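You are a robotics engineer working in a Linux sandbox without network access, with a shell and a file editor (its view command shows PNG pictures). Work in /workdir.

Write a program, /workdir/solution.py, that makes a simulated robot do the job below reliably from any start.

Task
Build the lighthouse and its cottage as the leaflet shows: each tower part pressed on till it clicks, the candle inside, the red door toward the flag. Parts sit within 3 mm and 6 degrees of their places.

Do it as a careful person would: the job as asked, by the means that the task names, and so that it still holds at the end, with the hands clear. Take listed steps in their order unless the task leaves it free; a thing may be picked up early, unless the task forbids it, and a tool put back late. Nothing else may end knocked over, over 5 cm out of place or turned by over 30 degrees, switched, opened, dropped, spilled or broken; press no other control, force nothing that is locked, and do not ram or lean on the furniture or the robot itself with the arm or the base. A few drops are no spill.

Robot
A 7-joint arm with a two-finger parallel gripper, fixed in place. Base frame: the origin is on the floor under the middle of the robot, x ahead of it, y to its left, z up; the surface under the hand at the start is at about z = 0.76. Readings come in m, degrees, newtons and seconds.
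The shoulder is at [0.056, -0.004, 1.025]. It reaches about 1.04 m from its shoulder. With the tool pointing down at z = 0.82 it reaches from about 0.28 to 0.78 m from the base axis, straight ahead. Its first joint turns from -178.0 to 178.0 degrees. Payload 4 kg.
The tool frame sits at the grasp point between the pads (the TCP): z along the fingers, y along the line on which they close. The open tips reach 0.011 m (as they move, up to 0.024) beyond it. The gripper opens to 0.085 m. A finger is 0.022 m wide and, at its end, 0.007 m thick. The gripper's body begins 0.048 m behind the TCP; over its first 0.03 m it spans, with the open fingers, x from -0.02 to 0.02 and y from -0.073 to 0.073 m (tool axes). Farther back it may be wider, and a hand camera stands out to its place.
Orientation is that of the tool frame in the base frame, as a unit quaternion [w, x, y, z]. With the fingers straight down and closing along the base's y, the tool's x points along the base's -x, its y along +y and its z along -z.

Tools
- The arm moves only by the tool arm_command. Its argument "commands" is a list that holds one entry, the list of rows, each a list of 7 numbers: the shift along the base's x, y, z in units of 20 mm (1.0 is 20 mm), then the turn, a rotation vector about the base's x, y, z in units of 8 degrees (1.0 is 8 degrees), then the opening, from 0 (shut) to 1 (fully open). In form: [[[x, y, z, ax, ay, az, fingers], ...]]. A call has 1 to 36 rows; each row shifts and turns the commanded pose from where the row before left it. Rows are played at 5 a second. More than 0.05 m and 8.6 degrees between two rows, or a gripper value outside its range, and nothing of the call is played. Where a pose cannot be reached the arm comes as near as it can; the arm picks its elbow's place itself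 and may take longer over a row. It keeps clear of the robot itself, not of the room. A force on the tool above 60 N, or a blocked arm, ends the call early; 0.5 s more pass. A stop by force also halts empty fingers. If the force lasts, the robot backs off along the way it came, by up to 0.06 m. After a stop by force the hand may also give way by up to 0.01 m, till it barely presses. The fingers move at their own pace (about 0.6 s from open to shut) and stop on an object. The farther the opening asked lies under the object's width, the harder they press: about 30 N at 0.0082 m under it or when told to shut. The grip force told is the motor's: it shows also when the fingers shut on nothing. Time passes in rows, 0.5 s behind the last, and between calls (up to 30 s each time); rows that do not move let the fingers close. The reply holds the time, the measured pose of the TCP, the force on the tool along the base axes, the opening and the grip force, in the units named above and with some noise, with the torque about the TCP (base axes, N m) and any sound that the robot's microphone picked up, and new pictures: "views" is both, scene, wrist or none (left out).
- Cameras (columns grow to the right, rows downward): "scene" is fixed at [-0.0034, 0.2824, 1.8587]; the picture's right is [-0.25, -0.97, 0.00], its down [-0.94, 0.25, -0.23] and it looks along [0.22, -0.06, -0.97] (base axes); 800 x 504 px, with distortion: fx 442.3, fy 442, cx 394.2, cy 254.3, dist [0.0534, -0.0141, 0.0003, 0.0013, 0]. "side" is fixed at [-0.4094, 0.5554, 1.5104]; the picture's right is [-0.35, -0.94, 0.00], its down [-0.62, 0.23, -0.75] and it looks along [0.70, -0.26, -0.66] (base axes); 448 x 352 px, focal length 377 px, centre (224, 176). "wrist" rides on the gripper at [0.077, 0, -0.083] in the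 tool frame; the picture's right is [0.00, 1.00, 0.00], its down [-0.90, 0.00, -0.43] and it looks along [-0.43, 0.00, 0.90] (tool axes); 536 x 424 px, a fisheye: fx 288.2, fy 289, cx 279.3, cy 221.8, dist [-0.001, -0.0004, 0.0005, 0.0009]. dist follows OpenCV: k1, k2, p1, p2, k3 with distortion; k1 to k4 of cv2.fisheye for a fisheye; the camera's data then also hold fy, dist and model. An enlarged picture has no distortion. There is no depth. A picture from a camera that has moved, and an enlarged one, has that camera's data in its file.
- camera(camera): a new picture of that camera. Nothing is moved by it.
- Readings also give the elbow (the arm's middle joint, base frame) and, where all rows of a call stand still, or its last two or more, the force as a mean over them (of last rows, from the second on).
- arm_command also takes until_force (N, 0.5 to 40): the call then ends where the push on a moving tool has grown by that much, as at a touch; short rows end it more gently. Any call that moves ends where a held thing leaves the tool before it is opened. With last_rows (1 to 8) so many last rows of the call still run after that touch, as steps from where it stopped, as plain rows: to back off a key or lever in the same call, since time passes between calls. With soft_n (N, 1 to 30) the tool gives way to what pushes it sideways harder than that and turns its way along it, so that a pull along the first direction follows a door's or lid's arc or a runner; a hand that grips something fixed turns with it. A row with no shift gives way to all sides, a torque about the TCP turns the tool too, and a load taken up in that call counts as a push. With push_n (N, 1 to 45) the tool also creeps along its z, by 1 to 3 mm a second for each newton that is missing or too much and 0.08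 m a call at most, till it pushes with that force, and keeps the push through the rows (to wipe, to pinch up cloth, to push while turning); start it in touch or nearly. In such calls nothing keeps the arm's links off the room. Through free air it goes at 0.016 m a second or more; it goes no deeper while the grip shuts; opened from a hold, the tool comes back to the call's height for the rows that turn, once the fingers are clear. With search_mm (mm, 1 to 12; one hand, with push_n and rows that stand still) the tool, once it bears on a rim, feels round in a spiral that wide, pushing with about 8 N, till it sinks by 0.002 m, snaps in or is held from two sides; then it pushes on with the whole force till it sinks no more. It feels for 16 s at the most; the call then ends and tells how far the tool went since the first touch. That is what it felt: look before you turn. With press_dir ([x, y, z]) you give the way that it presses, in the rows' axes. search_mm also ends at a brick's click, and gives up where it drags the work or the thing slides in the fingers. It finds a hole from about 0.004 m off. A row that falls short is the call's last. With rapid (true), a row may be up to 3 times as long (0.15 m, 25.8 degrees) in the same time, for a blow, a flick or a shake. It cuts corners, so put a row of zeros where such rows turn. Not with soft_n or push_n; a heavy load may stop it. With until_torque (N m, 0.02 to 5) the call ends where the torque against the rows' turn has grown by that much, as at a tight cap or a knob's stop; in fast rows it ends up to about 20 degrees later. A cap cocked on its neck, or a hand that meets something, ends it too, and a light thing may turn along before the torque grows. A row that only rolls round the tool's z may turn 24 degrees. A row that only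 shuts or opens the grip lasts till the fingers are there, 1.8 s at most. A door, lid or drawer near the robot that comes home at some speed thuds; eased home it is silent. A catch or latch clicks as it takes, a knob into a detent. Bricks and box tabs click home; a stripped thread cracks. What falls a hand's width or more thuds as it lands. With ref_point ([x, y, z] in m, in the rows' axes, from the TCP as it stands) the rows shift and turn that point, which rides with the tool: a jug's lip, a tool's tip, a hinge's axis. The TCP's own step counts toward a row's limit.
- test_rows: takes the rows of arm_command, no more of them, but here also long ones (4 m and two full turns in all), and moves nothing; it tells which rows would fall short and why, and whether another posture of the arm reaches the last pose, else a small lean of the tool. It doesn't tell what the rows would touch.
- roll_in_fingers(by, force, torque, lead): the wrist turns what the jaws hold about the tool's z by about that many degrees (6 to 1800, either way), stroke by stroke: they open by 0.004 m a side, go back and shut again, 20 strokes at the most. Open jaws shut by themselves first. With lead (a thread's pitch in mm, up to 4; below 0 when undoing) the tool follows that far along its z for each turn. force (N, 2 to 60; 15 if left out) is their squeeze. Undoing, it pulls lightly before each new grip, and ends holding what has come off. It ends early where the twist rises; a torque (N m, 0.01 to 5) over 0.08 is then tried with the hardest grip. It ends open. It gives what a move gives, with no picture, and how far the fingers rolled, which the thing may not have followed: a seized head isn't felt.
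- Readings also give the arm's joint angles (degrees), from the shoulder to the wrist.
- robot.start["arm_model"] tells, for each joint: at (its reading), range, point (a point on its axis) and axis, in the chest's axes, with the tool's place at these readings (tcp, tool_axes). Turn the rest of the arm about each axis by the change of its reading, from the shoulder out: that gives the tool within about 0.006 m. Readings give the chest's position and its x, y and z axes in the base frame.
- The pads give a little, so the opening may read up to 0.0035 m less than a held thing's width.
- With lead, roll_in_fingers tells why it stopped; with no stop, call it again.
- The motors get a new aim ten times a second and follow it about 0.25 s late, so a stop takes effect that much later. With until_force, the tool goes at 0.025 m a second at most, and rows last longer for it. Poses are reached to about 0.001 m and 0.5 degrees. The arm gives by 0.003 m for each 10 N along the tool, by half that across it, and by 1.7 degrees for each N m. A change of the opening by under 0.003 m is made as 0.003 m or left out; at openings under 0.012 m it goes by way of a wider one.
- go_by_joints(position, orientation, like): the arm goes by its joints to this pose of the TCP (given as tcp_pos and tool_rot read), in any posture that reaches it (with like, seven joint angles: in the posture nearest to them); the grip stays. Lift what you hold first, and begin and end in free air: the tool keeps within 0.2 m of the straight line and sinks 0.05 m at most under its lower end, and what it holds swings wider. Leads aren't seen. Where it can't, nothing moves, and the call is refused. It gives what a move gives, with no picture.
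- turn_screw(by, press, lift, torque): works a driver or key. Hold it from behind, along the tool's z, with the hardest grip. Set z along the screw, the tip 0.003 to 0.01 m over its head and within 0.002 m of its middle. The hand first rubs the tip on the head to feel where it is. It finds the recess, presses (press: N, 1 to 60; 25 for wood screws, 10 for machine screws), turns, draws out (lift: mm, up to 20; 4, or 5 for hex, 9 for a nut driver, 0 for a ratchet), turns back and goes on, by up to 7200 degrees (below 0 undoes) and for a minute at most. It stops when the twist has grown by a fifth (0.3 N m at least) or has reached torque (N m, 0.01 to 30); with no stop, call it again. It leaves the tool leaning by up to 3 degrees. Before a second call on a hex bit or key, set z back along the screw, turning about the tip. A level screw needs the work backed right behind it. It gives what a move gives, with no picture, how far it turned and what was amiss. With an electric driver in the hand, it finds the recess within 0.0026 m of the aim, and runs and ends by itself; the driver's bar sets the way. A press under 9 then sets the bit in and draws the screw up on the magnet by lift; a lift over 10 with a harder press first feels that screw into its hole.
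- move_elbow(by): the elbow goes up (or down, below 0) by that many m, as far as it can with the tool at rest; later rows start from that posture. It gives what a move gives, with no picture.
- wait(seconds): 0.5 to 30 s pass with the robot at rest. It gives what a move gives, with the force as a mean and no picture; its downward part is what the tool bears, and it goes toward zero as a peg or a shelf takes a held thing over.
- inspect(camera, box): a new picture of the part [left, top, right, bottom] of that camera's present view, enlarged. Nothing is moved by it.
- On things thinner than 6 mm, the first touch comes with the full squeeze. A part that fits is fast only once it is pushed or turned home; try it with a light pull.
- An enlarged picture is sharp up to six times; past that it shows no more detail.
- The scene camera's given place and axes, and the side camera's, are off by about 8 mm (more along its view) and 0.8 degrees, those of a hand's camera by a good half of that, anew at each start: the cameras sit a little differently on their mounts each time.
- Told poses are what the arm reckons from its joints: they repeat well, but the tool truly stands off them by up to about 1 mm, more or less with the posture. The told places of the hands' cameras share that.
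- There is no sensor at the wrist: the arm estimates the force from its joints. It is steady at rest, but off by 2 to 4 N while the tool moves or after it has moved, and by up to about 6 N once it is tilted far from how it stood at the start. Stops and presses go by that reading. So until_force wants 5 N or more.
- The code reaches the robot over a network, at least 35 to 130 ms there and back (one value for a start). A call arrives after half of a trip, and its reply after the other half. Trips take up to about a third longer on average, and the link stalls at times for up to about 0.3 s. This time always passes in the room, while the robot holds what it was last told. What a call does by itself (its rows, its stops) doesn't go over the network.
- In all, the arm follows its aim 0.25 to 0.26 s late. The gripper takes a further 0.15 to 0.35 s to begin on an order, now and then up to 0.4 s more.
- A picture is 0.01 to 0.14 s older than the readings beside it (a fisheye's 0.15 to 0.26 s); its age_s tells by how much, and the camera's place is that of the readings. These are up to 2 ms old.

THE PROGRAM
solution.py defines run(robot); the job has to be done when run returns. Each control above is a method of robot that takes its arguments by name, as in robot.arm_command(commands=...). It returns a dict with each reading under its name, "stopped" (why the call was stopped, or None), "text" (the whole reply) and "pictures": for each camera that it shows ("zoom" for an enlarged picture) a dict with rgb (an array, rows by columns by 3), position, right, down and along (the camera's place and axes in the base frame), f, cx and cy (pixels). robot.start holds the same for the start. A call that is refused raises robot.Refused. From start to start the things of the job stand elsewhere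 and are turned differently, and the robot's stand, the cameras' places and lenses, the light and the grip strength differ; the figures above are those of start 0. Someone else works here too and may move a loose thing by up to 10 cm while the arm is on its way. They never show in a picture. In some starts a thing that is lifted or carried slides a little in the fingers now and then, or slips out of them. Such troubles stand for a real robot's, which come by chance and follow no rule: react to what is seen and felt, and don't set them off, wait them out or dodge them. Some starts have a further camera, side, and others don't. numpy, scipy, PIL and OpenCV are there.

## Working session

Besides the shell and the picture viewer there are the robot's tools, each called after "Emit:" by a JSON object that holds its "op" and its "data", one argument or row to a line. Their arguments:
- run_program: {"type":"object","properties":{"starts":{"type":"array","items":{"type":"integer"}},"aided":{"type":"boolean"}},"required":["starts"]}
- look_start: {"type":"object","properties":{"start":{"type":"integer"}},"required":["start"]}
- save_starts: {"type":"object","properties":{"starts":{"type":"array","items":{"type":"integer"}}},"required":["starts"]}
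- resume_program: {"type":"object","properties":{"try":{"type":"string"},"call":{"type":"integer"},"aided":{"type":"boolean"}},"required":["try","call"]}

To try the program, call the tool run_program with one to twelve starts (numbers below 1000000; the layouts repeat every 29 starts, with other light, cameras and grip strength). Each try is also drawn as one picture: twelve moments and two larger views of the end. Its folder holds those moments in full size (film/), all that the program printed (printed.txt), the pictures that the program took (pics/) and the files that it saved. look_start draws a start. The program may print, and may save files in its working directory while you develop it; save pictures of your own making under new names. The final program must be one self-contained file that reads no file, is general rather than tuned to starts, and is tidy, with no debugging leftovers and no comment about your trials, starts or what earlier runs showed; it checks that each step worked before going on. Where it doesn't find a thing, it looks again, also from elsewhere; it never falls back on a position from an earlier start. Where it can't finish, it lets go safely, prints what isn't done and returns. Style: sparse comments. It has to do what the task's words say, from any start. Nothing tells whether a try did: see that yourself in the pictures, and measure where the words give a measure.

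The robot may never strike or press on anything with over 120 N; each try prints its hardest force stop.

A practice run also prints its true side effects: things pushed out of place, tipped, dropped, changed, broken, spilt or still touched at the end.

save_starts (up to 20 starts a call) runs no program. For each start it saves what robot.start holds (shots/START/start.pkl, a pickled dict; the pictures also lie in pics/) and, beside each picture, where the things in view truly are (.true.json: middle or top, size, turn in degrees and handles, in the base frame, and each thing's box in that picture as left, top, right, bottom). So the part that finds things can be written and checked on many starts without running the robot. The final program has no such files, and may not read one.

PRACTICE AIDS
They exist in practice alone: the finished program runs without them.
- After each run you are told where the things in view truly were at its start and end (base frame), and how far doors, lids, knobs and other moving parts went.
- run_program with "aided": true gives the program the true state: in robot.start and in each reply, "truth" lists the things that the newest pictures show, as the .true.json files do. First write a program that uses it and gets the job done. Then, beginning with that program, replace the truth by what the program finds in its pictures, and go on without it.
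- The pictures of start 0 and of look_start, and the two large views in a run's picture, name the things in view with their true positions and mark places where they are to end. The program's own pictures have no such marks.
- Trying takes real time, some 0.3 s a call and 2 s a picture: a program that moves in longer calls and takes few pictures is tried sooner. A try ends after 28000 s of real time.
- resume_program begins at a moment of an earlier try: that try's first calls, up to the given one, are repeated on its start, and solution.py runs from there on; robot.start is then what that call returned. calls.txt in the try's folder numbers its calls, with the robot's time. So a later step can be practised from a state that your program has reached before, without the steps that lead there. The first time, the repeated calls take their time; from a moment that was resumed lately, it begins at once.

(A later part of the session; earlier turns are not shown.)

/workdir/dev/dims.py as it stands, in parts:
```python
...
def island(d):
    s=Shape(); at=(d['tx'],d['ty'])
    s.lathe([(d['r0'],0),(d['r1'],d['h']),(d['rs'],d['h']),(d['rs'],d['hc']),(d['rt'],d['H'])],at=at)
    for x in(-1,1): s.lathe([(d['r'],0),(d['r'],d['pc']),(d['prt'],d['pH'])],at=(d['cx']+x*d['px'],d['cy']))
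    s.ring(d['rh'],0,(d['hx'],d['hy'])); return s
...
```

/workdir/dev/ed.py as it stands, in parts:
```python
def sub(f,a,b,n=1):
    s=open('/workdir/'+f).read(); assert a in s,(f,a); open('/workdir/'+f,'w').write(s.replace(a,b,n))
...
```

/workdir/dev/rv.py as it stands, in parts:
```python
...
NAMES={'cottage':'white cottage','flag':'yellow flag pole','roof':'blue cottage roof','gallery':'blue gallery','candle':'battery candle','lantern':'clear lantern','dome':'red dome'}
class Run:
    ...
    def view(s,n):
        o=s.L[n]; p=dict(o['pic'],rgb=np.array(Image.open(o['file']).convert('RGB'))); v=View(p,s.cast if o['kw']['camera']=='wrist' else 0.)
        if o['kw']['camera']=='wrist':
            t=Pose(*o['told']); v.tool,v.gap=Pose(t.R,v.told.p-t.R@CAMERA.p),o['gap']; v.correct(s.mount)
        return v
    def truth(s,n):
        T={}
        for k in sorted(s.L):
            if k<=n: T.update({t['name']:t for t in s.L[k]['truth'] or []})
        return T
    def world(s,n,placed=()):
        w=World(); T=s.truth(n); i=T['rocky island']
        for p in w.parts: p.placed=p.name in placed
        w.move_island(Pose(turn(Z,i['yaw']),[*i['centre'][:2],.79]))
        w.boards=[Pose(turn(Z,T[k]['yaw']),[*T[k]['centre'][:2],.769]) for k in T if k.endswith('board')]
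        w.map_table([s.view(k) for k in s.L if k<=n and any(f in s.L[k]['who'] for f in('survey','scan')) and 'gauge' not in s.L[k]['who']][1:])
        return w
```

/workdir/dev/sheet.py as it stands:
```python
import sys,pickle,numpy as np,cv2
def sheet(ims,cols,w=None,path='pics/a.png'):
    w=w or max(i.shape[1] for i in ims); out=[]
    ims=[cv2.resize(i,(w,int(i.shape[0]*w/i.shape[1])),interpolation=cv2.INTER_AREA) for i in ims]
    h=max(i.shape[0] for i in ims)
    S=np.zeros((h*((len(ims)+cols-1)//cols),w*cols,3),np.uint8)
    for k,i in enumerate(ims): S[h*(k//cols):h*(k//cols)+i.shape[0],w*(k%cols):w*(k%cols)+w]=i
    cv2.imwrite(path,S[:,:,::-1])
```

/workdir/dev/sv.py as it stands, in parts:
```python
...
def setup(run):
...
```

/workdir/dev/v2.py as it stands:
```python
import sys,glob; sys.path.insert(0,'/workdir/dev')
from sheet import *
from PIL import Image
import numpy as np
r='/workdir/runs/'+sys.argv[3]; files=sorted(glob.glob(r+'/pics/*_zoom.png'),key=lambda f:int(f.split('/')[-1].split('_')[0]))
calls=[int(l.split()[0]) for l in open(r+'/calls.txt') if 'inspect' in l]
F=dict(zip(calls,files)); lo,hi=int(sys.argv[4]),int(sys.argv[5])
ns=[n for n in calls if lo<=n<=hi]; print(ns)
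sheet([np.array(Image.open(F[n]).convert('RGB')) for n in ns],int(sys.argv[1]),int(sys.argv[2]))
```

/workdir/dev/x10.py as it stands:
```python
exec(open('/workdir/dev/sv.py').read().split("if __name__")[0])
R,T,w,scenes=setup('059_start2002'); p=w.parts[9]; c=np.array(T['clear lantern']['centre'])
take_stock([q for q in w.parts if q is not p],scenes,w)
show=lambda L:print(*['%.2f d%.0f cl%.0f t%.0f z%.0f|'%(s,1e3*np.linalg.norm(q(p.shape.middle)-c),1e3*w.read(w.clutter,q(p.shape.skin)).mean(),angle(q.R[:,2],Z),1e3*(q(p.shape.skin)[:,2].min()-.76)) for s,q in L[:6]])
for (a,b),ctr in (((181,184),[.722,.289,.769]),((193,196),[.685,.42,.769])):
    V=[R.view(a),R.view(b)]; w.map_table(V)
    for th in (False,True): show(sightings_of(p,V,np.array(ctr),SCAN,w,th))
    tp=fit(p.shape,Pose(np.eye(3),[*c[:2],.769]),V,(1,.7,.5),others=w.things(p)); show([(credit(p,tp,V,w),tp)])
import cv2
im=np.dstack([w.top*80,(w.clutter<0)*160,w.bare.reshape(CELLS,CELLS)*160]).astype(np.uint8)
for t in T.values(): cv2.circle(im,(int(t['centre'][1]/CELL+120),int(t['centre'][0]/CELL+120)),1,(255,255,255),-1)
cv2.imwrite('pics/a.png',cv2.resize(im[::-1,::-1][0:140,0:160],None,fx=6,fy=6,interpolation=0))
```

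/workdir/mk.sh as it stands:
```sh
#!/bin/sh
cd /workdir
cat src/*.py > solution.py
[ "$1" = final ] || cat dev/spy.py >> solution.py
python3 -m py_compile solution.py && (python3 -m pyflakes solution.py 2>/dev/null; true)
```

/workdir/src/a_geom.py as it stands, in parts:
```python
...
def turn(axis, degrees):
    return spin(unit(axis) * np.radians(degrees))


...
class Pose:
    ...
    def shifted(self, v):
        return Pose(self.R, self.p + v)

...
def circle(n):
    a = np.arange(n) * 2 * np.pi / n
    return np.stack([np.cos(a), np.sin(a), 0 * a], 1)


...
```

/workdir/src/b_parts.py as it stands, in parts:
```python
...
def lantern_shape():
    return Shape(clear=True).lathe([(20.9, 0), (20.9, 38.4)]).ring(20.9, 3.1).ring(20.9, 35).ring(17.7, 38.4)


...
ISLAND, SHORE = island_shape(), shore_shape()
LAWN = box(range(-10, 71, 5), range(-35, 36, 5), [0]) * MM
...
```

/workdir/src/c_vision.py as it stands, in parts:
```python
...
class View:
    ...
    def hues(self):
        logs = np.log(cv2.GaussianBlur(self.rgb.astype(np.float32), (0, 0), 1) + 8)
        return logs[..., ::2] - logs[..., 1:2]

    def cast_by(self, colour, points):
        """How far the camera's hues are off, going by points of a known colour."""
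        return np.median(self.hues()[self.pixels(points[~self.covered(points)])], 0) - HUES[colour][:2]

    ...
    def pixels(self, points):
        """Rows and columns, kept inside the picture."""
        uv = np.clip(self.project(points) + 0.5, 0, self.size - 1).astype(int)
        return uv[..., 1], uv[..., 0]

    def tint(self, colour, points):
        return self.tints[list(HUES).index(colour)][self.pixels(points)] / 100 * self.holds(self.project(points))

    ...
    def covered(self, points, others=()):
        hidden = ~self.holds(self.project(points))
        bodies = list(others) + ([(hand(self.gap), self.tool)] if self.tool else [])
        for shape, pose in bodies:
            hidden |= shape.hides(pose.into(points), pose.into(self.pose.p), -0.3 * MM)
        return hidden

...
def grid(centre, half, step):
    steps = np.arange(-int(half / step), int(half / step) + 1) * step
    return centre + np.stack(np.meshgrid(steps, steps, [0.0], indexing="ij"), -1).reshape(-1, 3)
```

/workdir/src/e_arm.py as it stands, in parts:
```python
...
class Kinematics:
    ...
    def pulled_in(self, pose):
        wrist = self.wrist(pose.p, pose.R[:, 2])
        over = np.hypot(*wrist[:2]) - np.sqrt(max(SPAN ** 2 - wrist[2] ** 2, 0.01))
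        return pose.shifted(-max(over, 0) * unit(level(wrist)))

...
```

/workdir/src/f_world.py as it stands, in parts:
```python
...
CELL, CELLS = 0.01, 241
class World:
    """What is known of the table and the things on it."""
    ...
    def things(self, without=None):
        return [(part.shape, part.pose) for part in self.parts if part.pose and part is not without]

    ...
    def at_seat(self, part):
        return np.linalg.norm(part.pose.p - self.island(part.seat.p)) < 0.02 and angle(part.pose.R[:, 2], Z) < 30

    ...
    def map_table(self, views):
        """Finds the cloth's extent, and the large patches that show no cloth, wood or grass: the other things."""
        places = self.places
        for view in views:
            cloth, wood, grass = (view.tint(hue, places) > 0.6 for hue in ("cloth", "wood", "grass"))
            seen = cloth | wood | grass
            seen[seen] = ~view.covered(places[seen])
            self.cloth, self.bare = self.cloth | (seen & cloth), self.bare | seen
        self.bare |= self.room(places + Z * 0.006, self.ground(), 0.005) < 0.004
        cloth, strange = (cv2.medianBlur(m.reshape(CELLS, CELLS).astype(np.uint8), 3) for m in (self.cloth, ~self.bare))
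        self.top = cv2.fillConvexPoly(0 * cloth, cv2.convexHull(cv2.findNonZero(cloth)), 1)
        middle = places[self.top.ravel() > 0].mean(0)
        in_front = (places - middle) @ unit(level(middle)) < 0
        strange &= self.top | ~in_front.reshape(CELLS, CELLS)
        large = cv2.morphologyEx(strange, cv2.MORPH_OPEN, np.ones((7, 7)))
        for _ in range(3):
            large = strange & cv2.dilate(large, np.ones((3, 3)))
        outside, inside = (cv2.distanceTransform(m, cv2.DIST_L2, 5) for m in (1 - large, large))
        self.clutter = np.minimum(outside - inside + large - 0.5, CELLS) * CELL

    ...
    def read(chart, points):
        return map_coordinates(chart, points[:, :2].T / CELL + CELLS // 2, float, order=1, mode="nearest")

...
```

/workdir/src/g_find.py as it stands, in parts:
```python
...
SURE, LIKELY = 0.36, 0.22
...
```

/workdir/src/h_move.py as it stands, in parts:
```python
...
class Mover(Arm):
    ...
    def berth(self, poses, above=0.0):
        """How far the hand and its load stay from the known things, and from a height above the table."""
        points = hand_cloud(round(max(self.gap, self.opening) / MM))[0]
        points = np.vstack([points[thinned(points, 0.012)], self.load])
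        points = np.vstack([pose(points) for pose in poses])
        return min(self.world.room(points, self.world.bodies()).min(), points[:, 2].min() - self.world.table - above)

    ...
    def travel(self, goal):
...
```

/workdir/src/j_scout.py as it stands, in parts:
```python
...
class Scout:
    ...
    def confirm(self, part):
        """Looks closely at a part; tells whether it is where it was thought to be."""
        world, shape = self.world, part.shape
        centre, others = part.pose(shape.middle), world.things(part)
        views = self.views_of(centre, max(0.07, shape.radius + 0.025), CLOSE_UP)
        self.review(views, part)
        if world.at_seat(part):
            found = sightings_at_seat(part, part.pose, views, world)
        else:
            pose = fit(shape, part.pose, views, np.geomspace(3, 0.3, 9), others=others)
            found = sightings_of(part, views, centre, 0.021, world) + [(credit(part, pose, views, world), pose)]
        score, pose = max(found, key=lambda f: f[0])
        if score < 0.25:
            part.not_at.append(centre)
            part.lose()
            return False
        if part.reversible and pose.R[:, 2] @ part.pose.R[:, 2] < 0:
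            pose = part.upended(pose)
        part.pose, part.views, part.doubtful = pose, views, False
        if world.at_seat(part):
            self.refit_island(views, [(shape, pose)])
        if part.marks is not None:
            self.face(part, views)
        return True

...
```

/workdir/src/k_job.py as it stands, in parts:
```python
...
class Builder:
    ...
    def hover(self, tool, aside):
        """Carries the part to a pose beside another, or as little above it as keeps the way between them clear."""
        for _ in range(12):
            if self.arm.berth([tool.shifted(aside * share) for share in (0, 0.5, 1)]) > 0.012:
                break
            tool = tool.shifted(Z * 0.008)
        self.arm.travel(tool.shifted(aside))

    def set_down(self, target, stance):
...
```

View /workdir/pics/a.png

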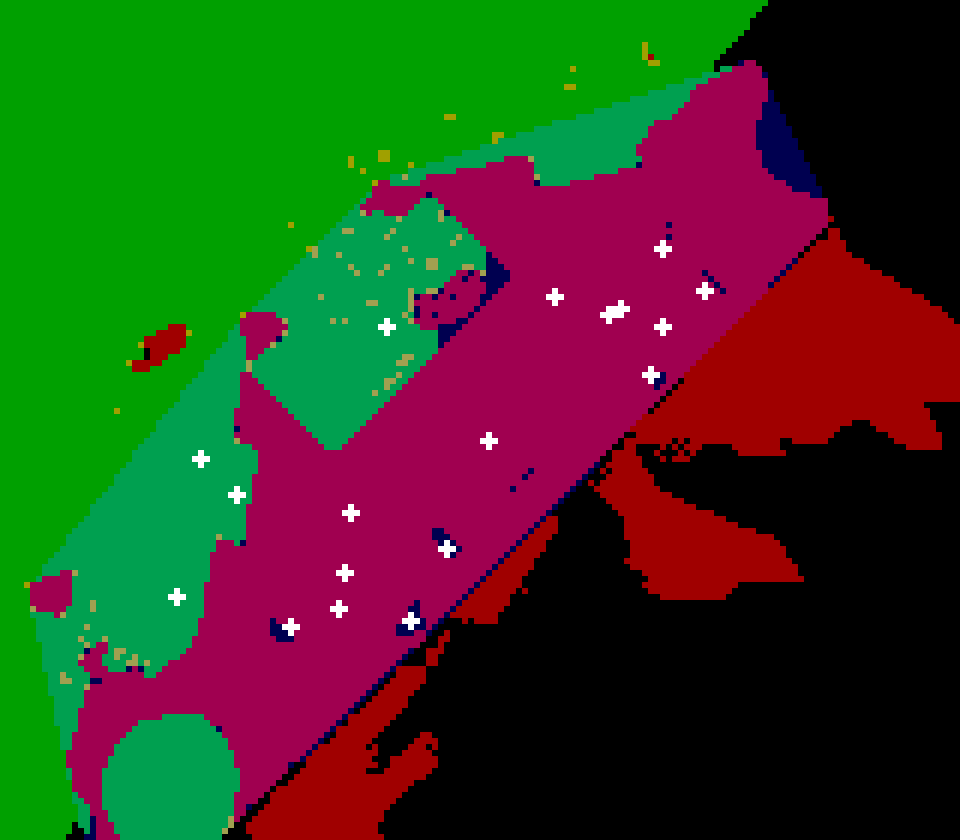

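```bash
cd /workdir && grep -h "confirm lantern True" runs/0[3-5]*/printed.txt | grep -v seat | awk '{print $NF}' | sort -n | head -30 | tr '\n' ' '; echo; grep -h "confirm lantern True" runs/0[3-5]*/printed.txt | grep -v seat | wc -l;  grep  "confirm lantern True" runs/0[3-5]*/printed.txt | grep -v seat | awk '$NF<0.4' | cut -c1-150; cat > dev/x11.py <<'E'
exec(open('/workdir/dev/rv.py').read())
import os
from multiprocessing import Pool
def one(run):
    out=[]
    try: R=Run(run)
    except Exception: return out
    sh=lantern_shape(); last=None; k=0
    for n,o in sorted(R.L.items()):
        t=[t for t in o['truth'] or [] if t['name']=='clear lantern']
        if not t or o['kw']['camera']!='wrist' or not('scan' in o['who'] or 'survey' in o['who'] or 'confirm' in o['who']) or 'gauge' in o['who']: continue
        t=t[0]; c=np.array(t['centre'])
        if c[2]>.83: continue
        key=(tuple(np.round(c,2)))
        k=k+1 if key==last else 0; last=key
        if k>2: continue
        if not np.any(R.cast):
            i=R.truth(20)['rocky island']; I=Pose(turn(Z,i['yaw']),[*i['centre'][:2],.79])
            R.cast=np.median([R.view(m).cast_by('grass',I(LAWN)) for m in sorted(R.L)[:12] if 'gauge' in R.L[m]['who']],0)
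        v=R.view(n); P=c+grid(0*Z,.012,.003); P=P[~v.covered(P)]
        if len(P)<40: continue
        out.append((run,n,c[2],t['tilt'],*[v.tint(h,P).mean() for h in('white','cream','wood','cloth','grass')],*np.median(v.hues()[v.pixels(P)],0)-v.cast,np.median(v.rgb[v.pixels(P)][:,1])))
    return out
runs=[d.split('/')[-2] for d in sorted(glob.glob('/workdir/runs/0[345]*/log.pkl'))]
with Pool(4) as p: L=sum(p.map(one,runs),[])
pickle.dump(L,open('/tmp/L.pkl','wb'))
A=np.array([l[2:] for l in L]); np.set_printoptions(precision=2)
for name,m in (('board',(A[:,0]>.785)&(A[:,0]<.795)),('cloth',A[:,0]<=.785),('high',A[:,0]>=.795)):
    print(name,m.sum()); 
    if m.any(): print(np.percentile(A[m][:,2:],[0,5,50,95,100],axis=0))
for l in sorted(L,key=lambda l:-l[4])[:15]: print(l[:2],np.array(l[2:]))
E
nproc; time python3 dev/x11.py
```

```text
0.31 0.51 0.52 0.54 0.54 0.55 0.56 0.56 0.56 0.56 0.56 0.57 0.58 0.58 0.58 0.58 0.58 0.58 0.59 0.59 0.59 0.59 0.59 0.59 0.60 0.60 0.60 0.60 0.60 0.60 
121
runs/059_start2002/printed.txt: 214  425  confirm lantern True d[-205.9  322.5   -9. ] tilt 92.8/0 yaw -45/13.0 0.31
2
board 202
[[  0.     0.07   0.09   0.     0.    -0.86  -0.55  41.  ]
 [  0.     0.11   0.45   0.     0.     0.14  -0.5   76.  ]
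 [  0.     0.25   0.95   0.     0.     0.24  -0.44 100.  ]
 [  0.1    0.66   0.99   0.1    0.     0.27  -0.26 164.37]
 [  0.44   0.94   0.99   0.61   0.     0.3    0.66 206.  ]]
cloth 31
[[  0.     0.01   0.     0.     0.    -0.9   -0.39  29.  ]
 [  0.01   0.03   0.     0.     0.    -0.69  -0.36  31.  ]
 [  0.22   0.24   0.18   0.     0.     0.04  -0.09  78.  ]
 [  0.63   0.81   0.69   0.49   0.     0.18   0.6  167.  ]
 [  0.68   0.83   0.84   0.71   0.     0.19   0.66 182.  ]]
high 2
[[  0.     0.09   0.08   0.     0.61  -0.2   -0.68  88.  ]
 [  0.     0.09   0.08   0.     0.62  -0.2   -0.68  88.7 ]
 [  0.01   0.13   0.11   0.     0.65  -0.18  -0.67  95.  ]
 [  0.02   0.18   0.14   0.     0.68  -0.17  -0.67 101.3 ]
 [  0.02   0.18   0.14   0.     0.68  -0.17  -0.67 102.  ]]
('043_start785', 621) [  0.78   0.     0.68   0.47   0.12   0.     0.     0.06  -0.15 101.  ]
('034_start64', 462) [ 0.78  0.    0.65  0.26  0.07  0.    0.    0.03 -0.11 98.  ]
('053_start2091', 6) [ 0.78 15.    0.61  0.22  0.07  0.    0.    0.03 -0.05 78.  ]
('041_start728', 5) [ 0.78 15.    0.58  0.07  0.02  0.    0.    0.02  0.01 72.  ]
('053_start2091', 22) [ 0.78 15.    0.53  0.16  0.06  0.    0.    0.01 -0.02 96.  ]
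('039_start605', 20) [ 0.79 23.    0.44  0.1   0.11  0.11  0.    0.04 -0.04 73.  ]
('034_start61', 4) [ 0.78 15.    0.41  0.11  0.04  0.    0.   -0.03  0.05 48.  ]
('041_start728', 21) [ 0.78 15.    0.41  0.29  0.18  0.    0.    0.06 -0.1  94.  ]
('039_start591', 20) [ 0.79 25.    0.41  0.19  0.09  0.23  0.    0.01 -0.02 76.  ]
('035_start90', 20) [ 0.78 15.    0.39  0.29  0.2   0.    0.    0.04 -0.09 93.  ]
('034_start61', 20) [ 0.78 15.    0.38  0.32  0.19  0.    0.    0.04 -0.12 90.  ]
('041_start736', 20) [ 0.79 25.    0.38  0.2   0.13  0.18  0.    0.04 -0.09 92.  ]
('042_start758', 797) [  0.78  90.     0.35   0.64   0.24   0.     0.     0.1   -0.25 173.  ]
('042_start756', 740) [  0.78 180.     0.33   0.2    0.11   0.24   0.    -0.    -0.03  57.  ]
('035_start90', 4) [ 0.78 15.    0.33  0.04  0.    0.    0.   -0.06  0.09 50.  ]
real	0m15.746s
user	0m25.897s
sys	0m3.945s
```

```bash
cd /workdir && cp -r src src_bak10 && cat dev/ed.py | head -30; cat > /tmp/e.py <<'E'
import sys; sys.path.insert(0,'/workdir/dev')
from ed import *
sub('src/f_world.py','''"""Finds the cloth's extent, and the large patches that show no cloth, wood or grass: the other things."""''','''"""Finds the cloth's extent, and the large patches that show neither cloth nor wood: the other things."""''')
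sub('src/f_world.py','''            cloth, wood, grass = (view.tint(hue, places) > 0.6 for hue in ("cloth", "wood", "grass"))
            seen = cloth | wood | grass
''','''            cloth, wood = (view.tint(hue, places) > 0.6 for hue in ("cloth", "wood"))
            seen = cloth | wood
''')
sub('src/j_scout.py','''        if score < 0.25:
            part.not_at''','''        if score < (SURE if shape.clear and not world.at_seat(part) else 0.25):
            part.not_at''')
sub('src/k_job.py','''        for _ in range(12):
            if self.arm.berth([tool.shifted(aside * share) for share in (0, 0.5, 1)]) > 0.012:
                break
            tool = tool.shifted(Z * 0.008)
        self.arm.travel(tool.shifted(aside))
''','''        for rise in np.arange(0, 0.1, 0.008):
            way = [self.arm.model.pulled_in(tool.shifted(Z * rise + aside * share)) for share in (0, 0.5, 1)]
            if self.arm.berth(way) > 0.012:
                break
        self.arm.travel(way[-1])
''')
E
python3 /tmp/e.py; python3 dev/x10.py; cp pics/a.png pics/b.png
cat > dev/x12.py <<'E'
exec(open('/workdir/dev/sv.py').read().split("if __name__")[0])
from multiprocessing import Pool
new=World.map_table
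src=open('/workdir/src_bak10/f_world.py').read(); G=dict(globals()); exec(src,G); old=G['World'].map_table
def one(run):
    try:
        out=[]
        for f in (old,new):
            World.map_table=f; R,T,w,sc=setup(run)
            P=np.array([t['centre'] for k,t in T.items() if k in NAMES.values() or 'storey' in k]); I=w.island(SHORE.skin)
            out.append((w.read(w.clutter,P),w.read(w.clutter,I).min(),(w.clutter<0)))
        return run,out,np.array(T['rocky island']['centre'])
    except Exception as e: return None
runs=[d.split('/')[-2] for d in sorted(glob.glob('/workdir/runs/04[123]*/log.pkl'))][:29]
with Pool(2) as p: L=[l for l in p.map(one,runs) if l]
tiles=[]
for run,(a,b),c in L:
    print(run,'parts %.0f -> %.0f'%(a[0].min()*1e3,b[0].min()*1e3),'island %.0f -> %.0f'%(a[1]*1e3,b[1]*1e3),end=' ; ')
    im=np.dstack([a[2]*200,b[2]*200,b[2]*200]).astype(np.uint8); i,j=int(c[0]/CELL+120),int(c[1]/CELL+120); cv2.circle(im,(j,i),2,(0,0,255),-1)
    tiles.append(cv2.resize(im[i-30:i+45,j-40:j+45][::-1,::-1],(255,225),interpolation=0))
while len(tiles)%6: tiles.append(0*tiles[0])
cv2.imwrite('pics/a.png',np.vstack([np.hstack(tiles[i:i+6]) for i in range(0,len(tiles),6)]))
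E
time python3 dev/x12.py
```

```text
def sub(f,a,b,n=1):
    s=open('/workdir/'+f).read(); assert a in s,(f,a); open('/workdir/'+f,'w').write(s.replace(a,b,n))
def between(f,a,b,new):
    s=open('/workdir/'+f).read(); i=s.index(a); j=s.index(b,i) if b else len(s); open('/workdir/'+f,'w').write(s[:i]+new+s[j:])
0.27 d266 cl323 t22 z3| 0.25 d3 cl71 t3 z10| 0.23 d266 cl322 t23 z3| 0.22 d264 cl316 t27 z7| 0.22 d268 cl322 t3 z11| 0.22 d121 cl-20 t9 z5|
0.24 d64 cl19 t91 z0| 0.23 d185 cl-18 t90 z-0| 0.23 d69 cl19 t87 z-1| 0.22 d135 cl-19 t86 z-2| 0.17 d138 cl-22 t88 z10| 0.17 d154 cl-20 t80 z-8|
0.24 d2 cl72 t3 z10|
0.27 d4 cl69 t2 z9| 0.25 d197 cl-11 t17 z-4| 0.19 d267 cl-3 t5 z8| 0.19 d423 cl-14 t15 z-9| 0.18 d423 cl-14 t15 z-9| 0.18 d160 cl-18 t14 z8|
0.33 d290 cl-24 t96 z-2| 0.27 d82 cl20 t88 z6| 0.27 d67 cl22 t97 z3| 0.24 d50 cl26 t97 z5| 0.20 d158 cl-21 t89 z-8| 0.20 d297 cl9 t92 z9|
0.27 d2 cl74 t4 z6|
041_start606 parts 126 -> 126 island 62 -> 62 ; 041_start725 parts 104 -> 101 island 75 -> 75 ; 041_start728 parts 65 -> 57 island 45 -> 45 ; 041_start731 parts 115 -> 115 island 44 -> 44 ; 041_start734 parts 72 -> 72 island 76 -> 76 ; 041_start735 parts 108 -> 93 island 45 -> 45 ; 041_start736 parts 130 -> 100 island 63 -> 63 ; 041_start738 parts 77 -> 59 island 86 -> 86 ; 041_start739 parts 109 -> 109 island 111 -> 111 ; 041_start741 parts 62 -> 62 island 89 -> 89 ; 041_start744 parts 79 -> 66 island 23 -> 23 ; 041_start750 parts 111 -> 86 island 46 -> 46 ; 042_start750 parts 106 -> 93 island 46 -> 46 ; 042_start755 parts 107 -> 73 island 61 -> 61 ; 042_start756 parts 84 -> 63 island 33 -> 33 ; 042_start758 parts 107 -> 107 island 65 -> 65 ; 042_start759 parts 86 -> 58 island 78 -> 78 ; 042_start761 parts 97 -> 97 island 49 -> 49 ; 042_start762 parts 93 -> 76 island 56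 -> 56 ; 042_start766 parts 89 -> 79 island 28 -> 28 ; 042_start769 parts 126 -> 126 island 91 -> 91 ; 042_start771 parts 109 -> 103 island 31 -> 31 ; 042_start774 parts 128 -> 97 island 70 -> 70 ; 042_start777 parts 82 -> 82 island 33 -> 33 ; 043_start756 parts 84 -> 63 island 33 -> 33 ; 043_start762 parts 93 -> 76 island 56 -> 56 ; 043_start781 parts 96 -> 82 island 21 -> 21 ; 043_start782 parts 92 -> 67 island 81 -> 81 ; 043_start783 parts 104 -> 101 island 75 -> 75 ; 
real	0m39.801s
user	1m10.359s
sys	0m3.141s
```

View /workdir/pics/a.png

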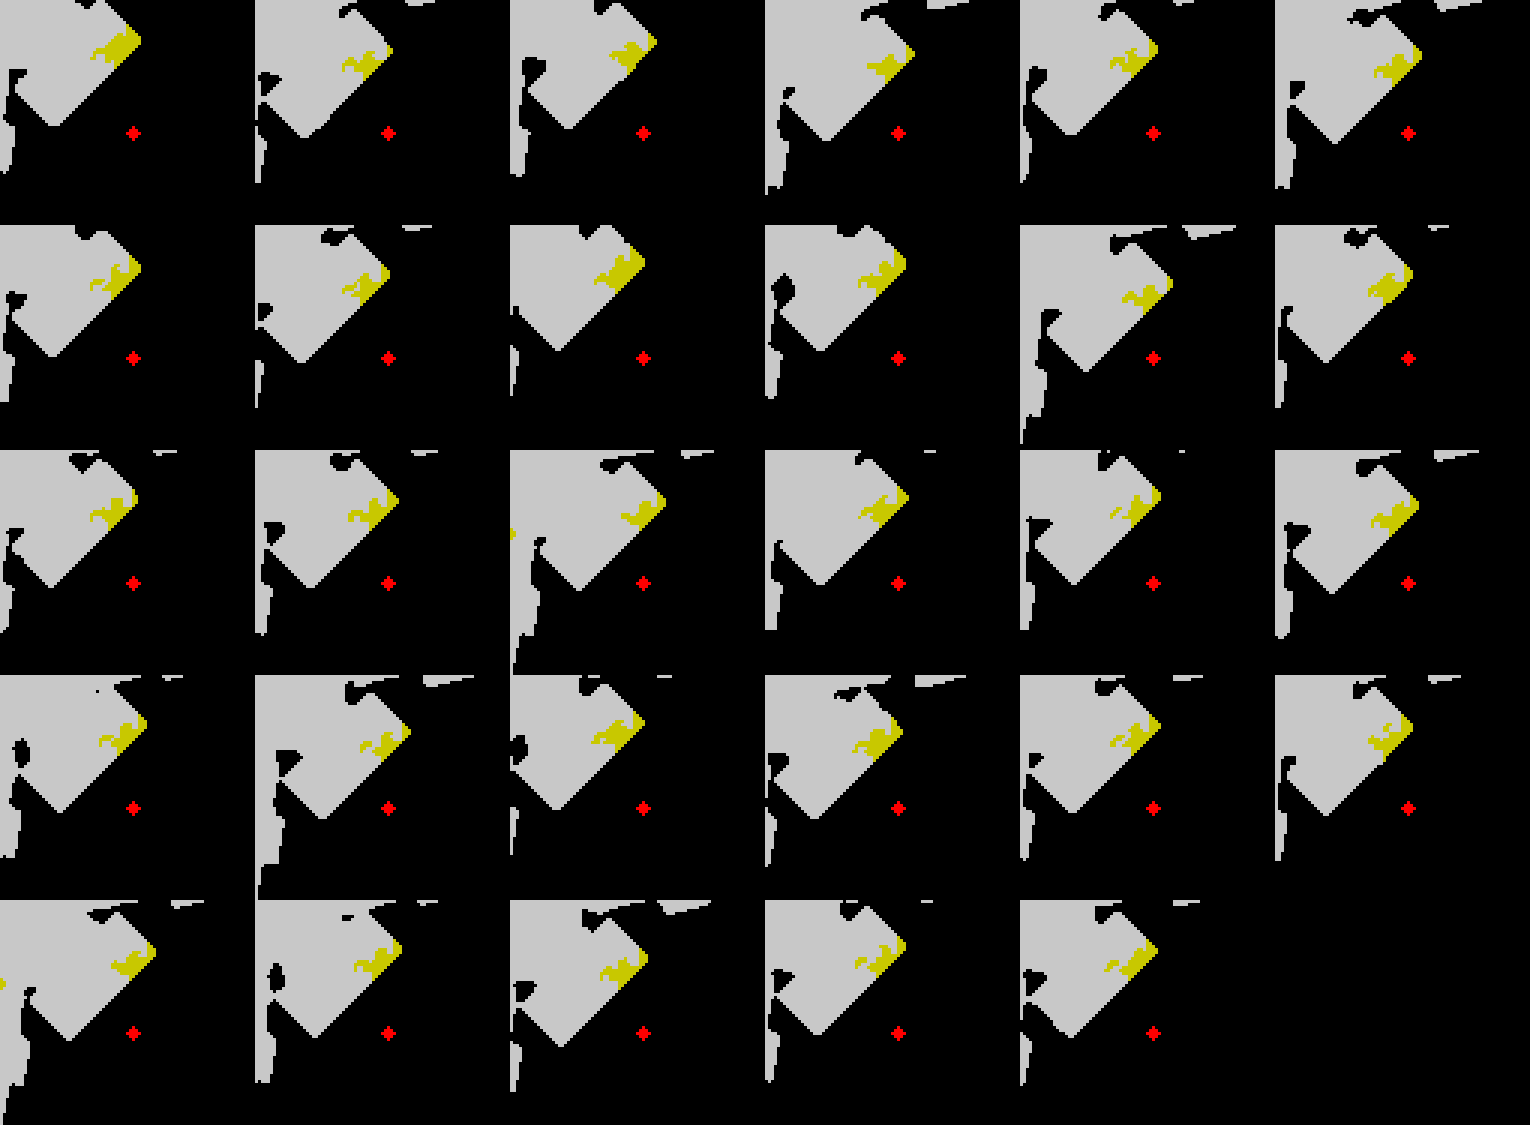

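```bash
cd /workdir && ./mk.sh && cat dev/block.py >> solution.py && python3 -m py_compile solution.py && awk 'length>120' src/*.py
```

```text
(no output)
```

Emit:
{"op": "run_program", "data": {
  "starts": [2002,2154,5032,2126,1104],
  "aided": true
}}

```text
start 2002: the program ran to its end; ended at 412 s after 218 calls; force stops 0; side effects: menu card b was pushed out of place; picture: runs/060_start2002/film.png
truly, at the start (base frame, m): rocky island middle [0.479, 0.396, 0.78], turned -37.0 degrees; battery candle middle [0.66, 0.108, 0.785], turned 155.0 degrees; white cottage middle [0.689, 0.198, 0.787], turned -149.0 degrees; blue cottage roof middle [0.724, 0.036, 0.782], turned 50.0 degrees; yellow flag pole middle [0.791, 0.105, 0.77], turned 72.0 degrees; large white storey middle [0.351, 0.623, 0.788], turned -43.0 degrees; large red storey middle [0.198, 0.643, 0.788], turned 170.0 degrees; small white storey middle [0.161, 0.722, 0.788], turned -149.0 degrees; small red storey middle [0.298, 0.467, 0.787], turned -80.0 degrees; blue gallery middle [0.175, 0.529, 0.779], turned -133.0 degrees; clear lantern middle [0.717, 0.287, 0.788], turned 13.0 degrees; red dome middle [0.587, 0.12, 0.788], turned -135.0 degrees
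truly, at the end (base frame, m): rocky island middle [0.479, 0.396, 0.78], turned -37.0 degrees; battery candle middle [0.66, 0.108, 0.785], turned 155.0 degrees; white cottage middle [0.689, 0.198, 0.787], turned -149.0 degrees; blue cottage roof middle [0.724, 0.036, 0.782], turned 50.0 degrees; yellow flag pole middle [0.475, 0.337, 0.822], turned -38.0 degrees; large white storey middle [0.351, 0.623, 0.788], turned -43.0 degrees; large red storey middle [0.198, 0.643, 0.788], turned 170.0 degrees; small white storey middle [0.161, 0.722, 0.788], turned -149.0 degrees; small red storey middle [0.298, 0.467, 0.787], turned -80.0 degrees; blue gallery middle [0.175, 0.528, 0.779], turned -133.0 degrees; clear lantern middle [0.717, 0.287, 0.788], turned 13.0 degrees; red dome middle [0.587, 0.12, 0.788], turned -135.0 degrees; cottage board middle [0.691, 0.175, 0.775], turned -45.0 degrees; tower board middle [0.255, 0.631, 0.764], turned -43.0 degrees; lighthouse leaflet middle [0.728, 0.612, 0.893], turned -29.0 degrees

start 2154: the program ran to its end; ended at 358 s after 200 calls; force stops 0; side effects: none; picture: runs/060_start2154/film.png
truly, at the start (base frame, m): rocky island middle [0.369, 0.513, 0.78], turned -47.0 degrees; battery candle middle [0.613, 0.242, 0.785], turned -54.0 degrees; white cottage middle [0.553, 0.432, 0.787], turned -65.0 degrees; blue cottage roof middle [0.643, 0.165, 0.781], turned -104.0 degrees; yellow flag pole middle [0.629, 0.362, 0.77], turned 92.0 degrees; large white storey middle [0.26, 0.709, 0.788], turned -42.0 degrees; large red storey middle [0.016, 0.717, 0.788], turned -65.0 degrees; small white storey middle [0.161, 0.783, 0.788], turned 101.0 degrees; small red storey middle [0.208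, 0.612, 0.788], turned 124.0 degrees; blue gallery middle [0.116, 0.656, 0.781], turned 122.0 degrees; clear lantern middle [0.533, 0.314, 0.788], turned 36.0 degrees; red dome middle [0.502, 0.206, 0.788], turned 1.0 degrees
truly, at the end (base frame, m): rocky island middle [0.369, 0.513, 0.78], turned -47.0 degrees; battery candle middle [0.613, 0.242, 0.785], turned -54.0 degrees; white cottage middle [0.553, 0.432, 0.787], turned -65.0 degrees; blue cottage roof middle [0.643, 0.165, 0.781], turned -104.0 degrees; yellow flag pole middle [0.354, 0.455, 0.822], turned -47.0 degrees; large white storey middle [0.26, 0.709, 0.788], turned -42.0 degrees; large red storey middle [0.016, 0.717, 0.788], turned -65.0 degrees; small white storey middle [0.161, 0.783, 0.788], turned 101.0 degrees; small red storey middle [0.208, 0.612, 0.788], turned 124.0 degrees; blue gallery middle [0.116, 0.656, 0.781], turned 122.0 degrees; clear lantern middle [0.533, 0.314, 0.788], turned 36.0 degrees; red dome middle [0.502, 0.206, 0.788], turned 1.0 degrees; cottage board middle [0.561, 0.283, 0.775], turned -49.0 degrees; lighthouse leaflet middle [0.558, 0.672, 0.893], turned -45.0 degrees; tower board middle [0.164, 0.715, 0.764], turned -42.0 degrees

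start 5032: the program ran to its end; ended at 277 s after 154 calls; force stops 0; side effects: none; picture: runs/060_start5032/film.png
truly, at the start (base frame, m): rocky island middle [0.463, 0.439, 0.78], turned -38.0 degrees; battery candle middle [0.667, 0.255, 0.785], turned 140.0 degrees; white cottage middle [0.719, 0.09, 0.787], turned -37.0 degrees; blue cottage roof middle [0.758, 0.15, 0.782], turned 117.0 degrees; yellow flag pole middle [0.785, 0.232, 0.773], turned -22.0 degrees; large white storey middle [0.366, 0.617, 0.788], turned -101.0 degrees; large red storey middle [0.131, 0.715, 0.788], turned 77.0 degrees; small white storey middle [0.191, 0.577, 0.786], turned -87.0 degrees; small red storey middle [0.257, 0.523, 0.786], turned -111.0 degrees; blue gallery middle [0.259, 0.662, 0.781], turned -79.0 degrees; clear lantern middle [0.624, 0.296, 0.788], turned -150.0 degrees; red dome middle [0.631, 0.149, 0.788], turned -8.0 degrees; cottage board middle [0.687, 0.232, 0.775], turned -46.0 degrees
truly, at the end (base frame, m): rocky island middle [0.463, 0.439, 0.78], turned -38.0 degrees; battery candle middle [0.667, 0.255, 0.785], turned 140.0 degrees; white cottage middle [0.719, 0.09, 0.787], turned -37.0 degrees; blue cottage roof middle [0.758, 0.15, 0.782], turned 117.0 degrees; yellow flag pole middle [0.458, 0.379, 0.822], turned -40.0 degrees; large white storey middle [0.366, 0.617, 0.788], turned -101.0 degrees; large red storey middle [0.131, 0.715, 0.788], turned 77.0 degrees; small white storey middle [0.191, 0.577, 0.786], turned -87.0 degrees; small red storey middle [0.257, 0.523, 0.786], turned -111.0 degrees; blue gallery middle [0.259, 0.662, 0.781], turned -79.0 degrees; clear lantern middle [0.624, 0.296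, 0.788], turned -150.0 degrees; red dome middle [0.631, 0.149, 0.788], turned -8.0 degrees; cottage board middle [0.687, 0.232, 0.775], turned -46.0 degrees; lighthouse leaflet middle [0.664, 0.636, 0.893], turned -45.0 degrees; tower board middle [0.259, 0.694, 0.764], turned -42.0 degrees

start 2126: the program ran to its end; ended at 261 s after 145 calls; force stops 0; side effects: none; picture: runs/060_start2126/film.png
truly, at the start (base frame, m): rocky island middle [0.505, 0.349, 0.78], turned 140.0 degrees; battery candle middle [0.606, 0.103, 0.785], turned -120.0 degrees; white cottage middle [0.769, 0.139, 0.787], turned 78.0 degrees; blue cottage roof middle [0.788, 0.013, 0.782], turned 170.0 degrees; yellow flag pole middle [0.891, 0.105, 0.764], turned 119.0 degrees; large white storey middle [0.414, 0.517, 0.787], turned -70.0 degrees; large red storey middle [0.128, 0.614, 0.788], turned 63.0 degrees; small white storey middle [0.233, 0.673, 0.788], turned -92.0 degrees; small red storey middle [0.163, 0.545, 0.788], turned -127.0 degrees; blue gallery middle [0.309, 0.579, 0.781], turned -170.0 degrees; clear lantern middle [0.72, 0.252, 0.788], turned -127.0 degrees; red dome middle [0.673, 0.094, 0.788], turned -45.0 degrees; cottage board middle [0.726, 0.14, 0.775], turned -45.0 degrees
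truly, at the end (base frame, m): rocky island middle [0.505, 0.349, 0.78], turned 140.0 degrees; battery candle middle [0.606, 0.103, 0.785], turned -120.0 degrees; white cottage middle [0.769, 0.139, 0.787], turned 78.0 degrees; blue cottage roof middle [0.788, 0.013, 0.782], turned 170.0 degrees; yellow flag pole middle [0.512, 0.408, 0.822], turned 139.0 degrees; large white storey middle [0.414, 0.517, 0.787], turned -70.0 degrees; large red storey middle [0.128, 0.614, 0.788], turned 63.0 degrees; small white storey middle [0.233, 0.673, 0.788], turned -92.0 degrees; small red storey middle [0.163, 0.545, 0.788], turned -127.0 degrees; blue gallery middle [0.309, 0.579, 0.781], turned -170.0 degrees; clear lantern middle [0.72, 0.252, 0.788], turned -127.0 degrees; red dome middle [0.673, 0.094, 0.788], turned -45.0 degrees; lighthouse leaflet middle [0.7, 0.53, 0.893], turned -45.0 degrees; tower board middle [0.28, 0.585, 0.764], turned -45.0 degrees; cottage board middle [0.726, 0.14, 0.775], turned -45.0 degrees; striped menu card middle [0.415, 0.778, 0.802], turned -10.0 degrees

start 1104: the program ran to its end; ended at 296 s after 175 calls; force stops 0; side effects: none; picture: runs/060_start1104/film.png
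truly, at the start (base frame, m): rocky island middle [0.373, 0.472, 0.78], turned -45.0 degrees; battery candle middle [0.425, 0.252, 0.785], turned -173.0 degrees; white cottage middle [0.556, 0.271, 0.787], turned 146.0 degrees; blue cottage roof middle [0.64, 0.078, 0.779], turned 42.0 degrees; yellow flag pole middle [0.663, 0.16, 0.773], turned -138.0 degrees; large white storey middle [0.229, 0.631, 0.788], turned -50.0 degrees; large red storey middle [0.167, 0.532, 0.788], turned -135.0 degrees; small white storey middle [0.101, 0.723, 0.788], turned -102.0 degrees; small red storey middle [0.095, 0.591, 0.788], turned -149.0 degrees; blue gallery middle [0.135, 0.65, 0.781], turned -50.0 degrees; clear lantern middle [0.562, 0.372, 0.788], turned -72.0 degrees; red dome middle [0.666, 0.236, 0.788], turned -53.0 degrees; tower board middle [0.135, 0.65, 0.764], turned -50.0 degrees
truly, at the end (base frame, m): rocky island middle [0.373, 0.472, 0.78], turned -45.0 degrees; battery candle middle [0.425, 0.252, 0.785], turned -173.0 degrees; white cottage middle [0.556, 0.271, 0.787], turned 146.0 degrees; blue cottage roof middle [0.64, 0.078, 0.779], turned 42.0 degrees; yellow flag pole middle [0.361, 0.413, 0.822], turned -45.0 degrees; large white storey middle [0.229, 0.631, 0.788], turned -50.0 degrees; large red storey middle [0.167, 0.532, 0.788], turned -135.0 degrees; small white storey middle [0.101, 0.723, 0.788], turned -102.0 degrees; small red storey middle [0.095, 0.591, 0.788], turned -149.0 degrees; blue gallery middle [0.135, 0.65, 0.781], turned -50.0 degrees; clear lantern middle [0.562, 0.372, 0.788], turned -72.0 degrees; red dome middle [0.666, 0.236, 0.788], turned -53.0 degrees; cottage board middle [0.578, 0.221, 0.775], turned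 -47.0 degrees; lighthouse leaflet middle [0.558, 0.601, 0.893], turned -45.0 degrees; tower board middle [0.135, 0.65, 0.764], turned -50.0 degrees
```

```bash
cd /workdir && for d in runs/060_*; do echo "== $d"; grep -h "BLOCK\|LITTER\|TROUBLE in att\|scan\|RESTAGED\|LOST\|Trace\|Stopped\|confirm lantern" $d/printed.txt | cut -c1-200; done; cat dev/drop.py dev/drop2.py
```

```text
== runs/060_start1104
  44   92 BLOCK at [558.7 357.2 770.1]
  60  113  LITTER 340 [568.8 350.  792.6]
  60  113 TROUBLE in attempt : something is in the way
  78  138  scan [551.9 345.4 769.9] ['lantern']
  84  157  confirm lantern True d[-1.2  1.2 -0.4] tilt 0.2/0 yaw -0/-72.0 0.59
 102  189  LITTER 0 [552.1 133.1 784.7]
 113  203  RESTAGED flag
Stopped, enough.
== runs/060_start2002
  45   92  confirm lantern True d[-0.4  1.7 -0.5] tilt 0.3/0 yaw -0/13.0 0.58
  51  103 BLOCK at [721.3 288.4 769.2]
  63  122  LITTER 360 [716.7 297.2 792.1]
  63  122 TROUBLE in attempt : something is in the way
  81  149  scan [735.  288.4 769.2] ['lantern']
  87  168  LOST lantern
  87  168  confirm lantern False NO POSE 
  93  177  scan [728.4 359.9 769.2] ['lantern']
  99  195  LOST lantern
  99  195  confirm lantern False NO POSE 
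 105  217  LOST lantern
 105  217  confirm lantern False NO POSE 
 111  240  LOST lantern
 111  240  confirm lantern False NO POSE 
 117  247  scan [691.1 176.6 769.2] ['lantern']
 123  260  confirm lantern True d[-0.2  1.6  0.1] tilt 0.2/0 yaw -0/13.0 0.55
 143  293  LITTER 0 [256.9 563.5 783.9]
 153  307  RESTAGED flag
Stopped, enough.
== runs/060_start2126
  42   95 BLOCK at [734.5 256.4 768.5]
  52  113 TROUBLE in attempt : it slipped out
  65  131  LOST flag
  71  137  scan [901.   93.3 768.9] ['flag', 'lantern']
  77  156 BLOCK given up
  91  179  LITTER 0 [291.9 466.6 784.2]
 102  194  RESTAGED flag
Stopped, enough.
== runs/060_start2154
  44   90  LOST lantern
  44   90  confirm lantern False NO POSE 
  50   98  scan [454.3 421.5 769.1] ['lantern']
  56  116  confirm lantern True d[-0.3  1.4 -0.2] tilt 0.4/0 yaw 0/36.0 0.57
  62  127 BLOCK at [528.  321.7 769.2]
  74  144  LITTER 696 [520.7 331.8 791.8]
  74  144 TROUBLE in attempt : something is in the way
  92  169  scan [539.8 328.5 769.1] ['lantern']
  98  190  LOST lantern
  98  190  confirm lantern False NO POSE 
 104  198  scan [489.7 402.  769.1] ['lantern']
 110  216  confirm lantern True d[-0.4  1.3  0.1] tilt 0.4/0 yaw -0/36.0 0.58
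 129  246  LITTER 0 [621.7 351.9 783.8]
 139  259  RESTAGED flag
Stopped, enough.
== runs/060_start5032
  38   82 BLOCK at [623.7 291.1 769.3]
  48  102  LITTER 1000 [631.2 297.7 791.9]
  48  102 TROUBLE in attempt : something is in the way
  66  128  scan [630.5 279.3 769.4] ['lantern']
  84  159  LITTER 0 [577.3 242.5 785.1]
  94  174  RESTAGED flag
Stopped, enough.

_follow=Arm.follow
_D=dict(rng=None,done=set())
def _dropping(s,poses,pace=0.02,pressing=False,**k):
    b=_S['b']
    if _D['rng'] is None: _D['rng']=np.random.default_rng(int(abs(b.world.table+s.told.p[0]+s.lens['f'])*1e7)%100000)
    if pace==0.036 and b.part and b.part.name not in _D['done'] and len(poses)>7:
        _D['done'].add(b.part.name); rng=_D['rng']
        if rng.random()<0.45:
            n=int(rng.integers(1,min(len(poses)-1,11))); _follow(s,poses[:n],pace)
            _say('DROPPING',b.part.name,n,len(poses),b.held_pose().p*1e3)
            s.grip(min(s.gap+.008,OPEN)); s.grip(0); return False
    return _follow(s,poses,pace,pressing,**k)
Arm.follow=_dropping

_follow=Arm.follow
_D=dict(rng=None,done=set())
def _dropping(s,poses,pace=0.02,pressing=False,**k):
    b=_S['b']
    if _D['rng'] is None: _D['rng']=np.random.default_rng(int(abs(b.world.table+s.told.p[0]+s.lens['f'])*1e7)%100000)
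    if pace==0.036 and b.part and b.part.name not in _D['done'] and len(poses)>7:
        _D['done'].add(b.part.name); rng=_D['rng']
        if b.part.name in ('roof','lantern','dome'):
            n=int(rng.integers(1,min(len(poses)-1,11))); _follow(s,poses[:n],pace)
            _say('DROPPING',b.part.name,n,len(poses),b.held_pose().p*1e3)
            s.grip(min(s.gap+.008,OPEN)); s.grip(0); return False
    return _follow(s,poses,pace,pressing,**k)
Arm.follow=_dropping
```

```bash
cd /workdir && python3 dev/v2.py 4 400 060_start2002 76 123; cat > dev/x13.py <<'E'
exec(open('/workdir/dev/rv.py').read())
R=Run('060_start2002')
for n,o in sorted(R.L.items()):
    if 70<n<125:
        t=[t for t in o['truth'] or [] if 'leaflet' in t['name']]
        print(n,np.array(o['told'][1])*1e3,np.array(o['told'][0])[:,2]*100,[(k['centre'],k['yaw'],k['size'],k['tilt']) for k in t])
E
python3 dev/x13.py
```

```text
[78, 81, 84, 87, 90, 93, 96, 99, 102, 105, 108, 111, 114, 117, 120, 123]
78 [ 598.   346.3 1062.6] [ 44.4 -16.5 -88.1] [([0.664, 0.566, 0.893], -45.0, [0.42, 0.193, 0.265], 0)]
81 [ 719.2  167.1 1074.7] [  8.1  37.2 -92.5] []
84 [650.1 334.6 883.2] [ 45.9 -19.1 -86.8] [([0.664, 0.566, 0.893], -45.0, [0.42, 0.193, 0.265], 0)]
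87 [665.4 302.7 883.7] [ 13.5  48.  -86.7] [([0.664, 0.566, 0.893], -45.0, [0.42, 0.193, 0.265], 0)]
90 [ 586.4  407.3 1062.2] [ 45.4 -12.9 -88.2] [([0.664, 0.566, 0.893], -45.0, [0.42, 0.193, 0.265], 0)]
93 [ 678.6  220.5 1062.4] [ 18.   43.6 -88.2] [([0.664, 0.566, 0.893], -45.0, [0.42, 0.193, 0.265], 0)]
96 [641.2 399.1 877.9] [ 48.  -15.4 -86.4] [([0.664, 0.566, 0.893], -45.0, [0.42, 0.193, 0.265], 0)]
99 [659.5 369.  878.3] [  9.1  48.4 -87. ] [([0.664, 0.566, 0.893], -45.0, [0.42, 0.193, 0.265], 0)]
102 [617.  440.7 887.4] [ 48.6 -12.2 -86.5] [([0.664, 0.566, 0.893], -45.0, [0.42, 0.193, 0.265], 0)]
105 [636.5 411.1 886.8] [  6.3  48.9 -87. ] [([0.664, 0.566, 0.893], -45.0, [0.42, 0.193, 0.265], 0)]
108 [773.1 516.5 868.5] [ 67.2   4.5 -73.9] [([0.728, 0.611, 0.893], -29.0, [0.42, 0.193, 0.265], 0)]
111 [780.7 505.2 863.7] [ 30.9  58.3 -75.1] [([0.728, 0.612, 0.893], -29.0, [0.42, 0.193, 0.265], 0)]
114 [ 609.2  263.7 1073.1] [ 28.  -26.  -92.4] [([0.728, 0.612, 0.893], -29.0, [0.42, 0.193, 0.265], 0)]
117 [ 661.3   56.4 1073.2] [ 11.9  36.4 -92.4] []
120 [656.6 280.6 888.8] [ 44.5 -22.6 -86.7] [([0.728, 0.612, 0.893], -29.0, [0.42, 0.193, 0.265], 0)]
123 [669.2 247.6 888.1] [ 16.1  46.9 -86.8] [([0.728, 0.612, 0.893], -29.0, [0.42, 0.193, 0.265], 0)]
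```

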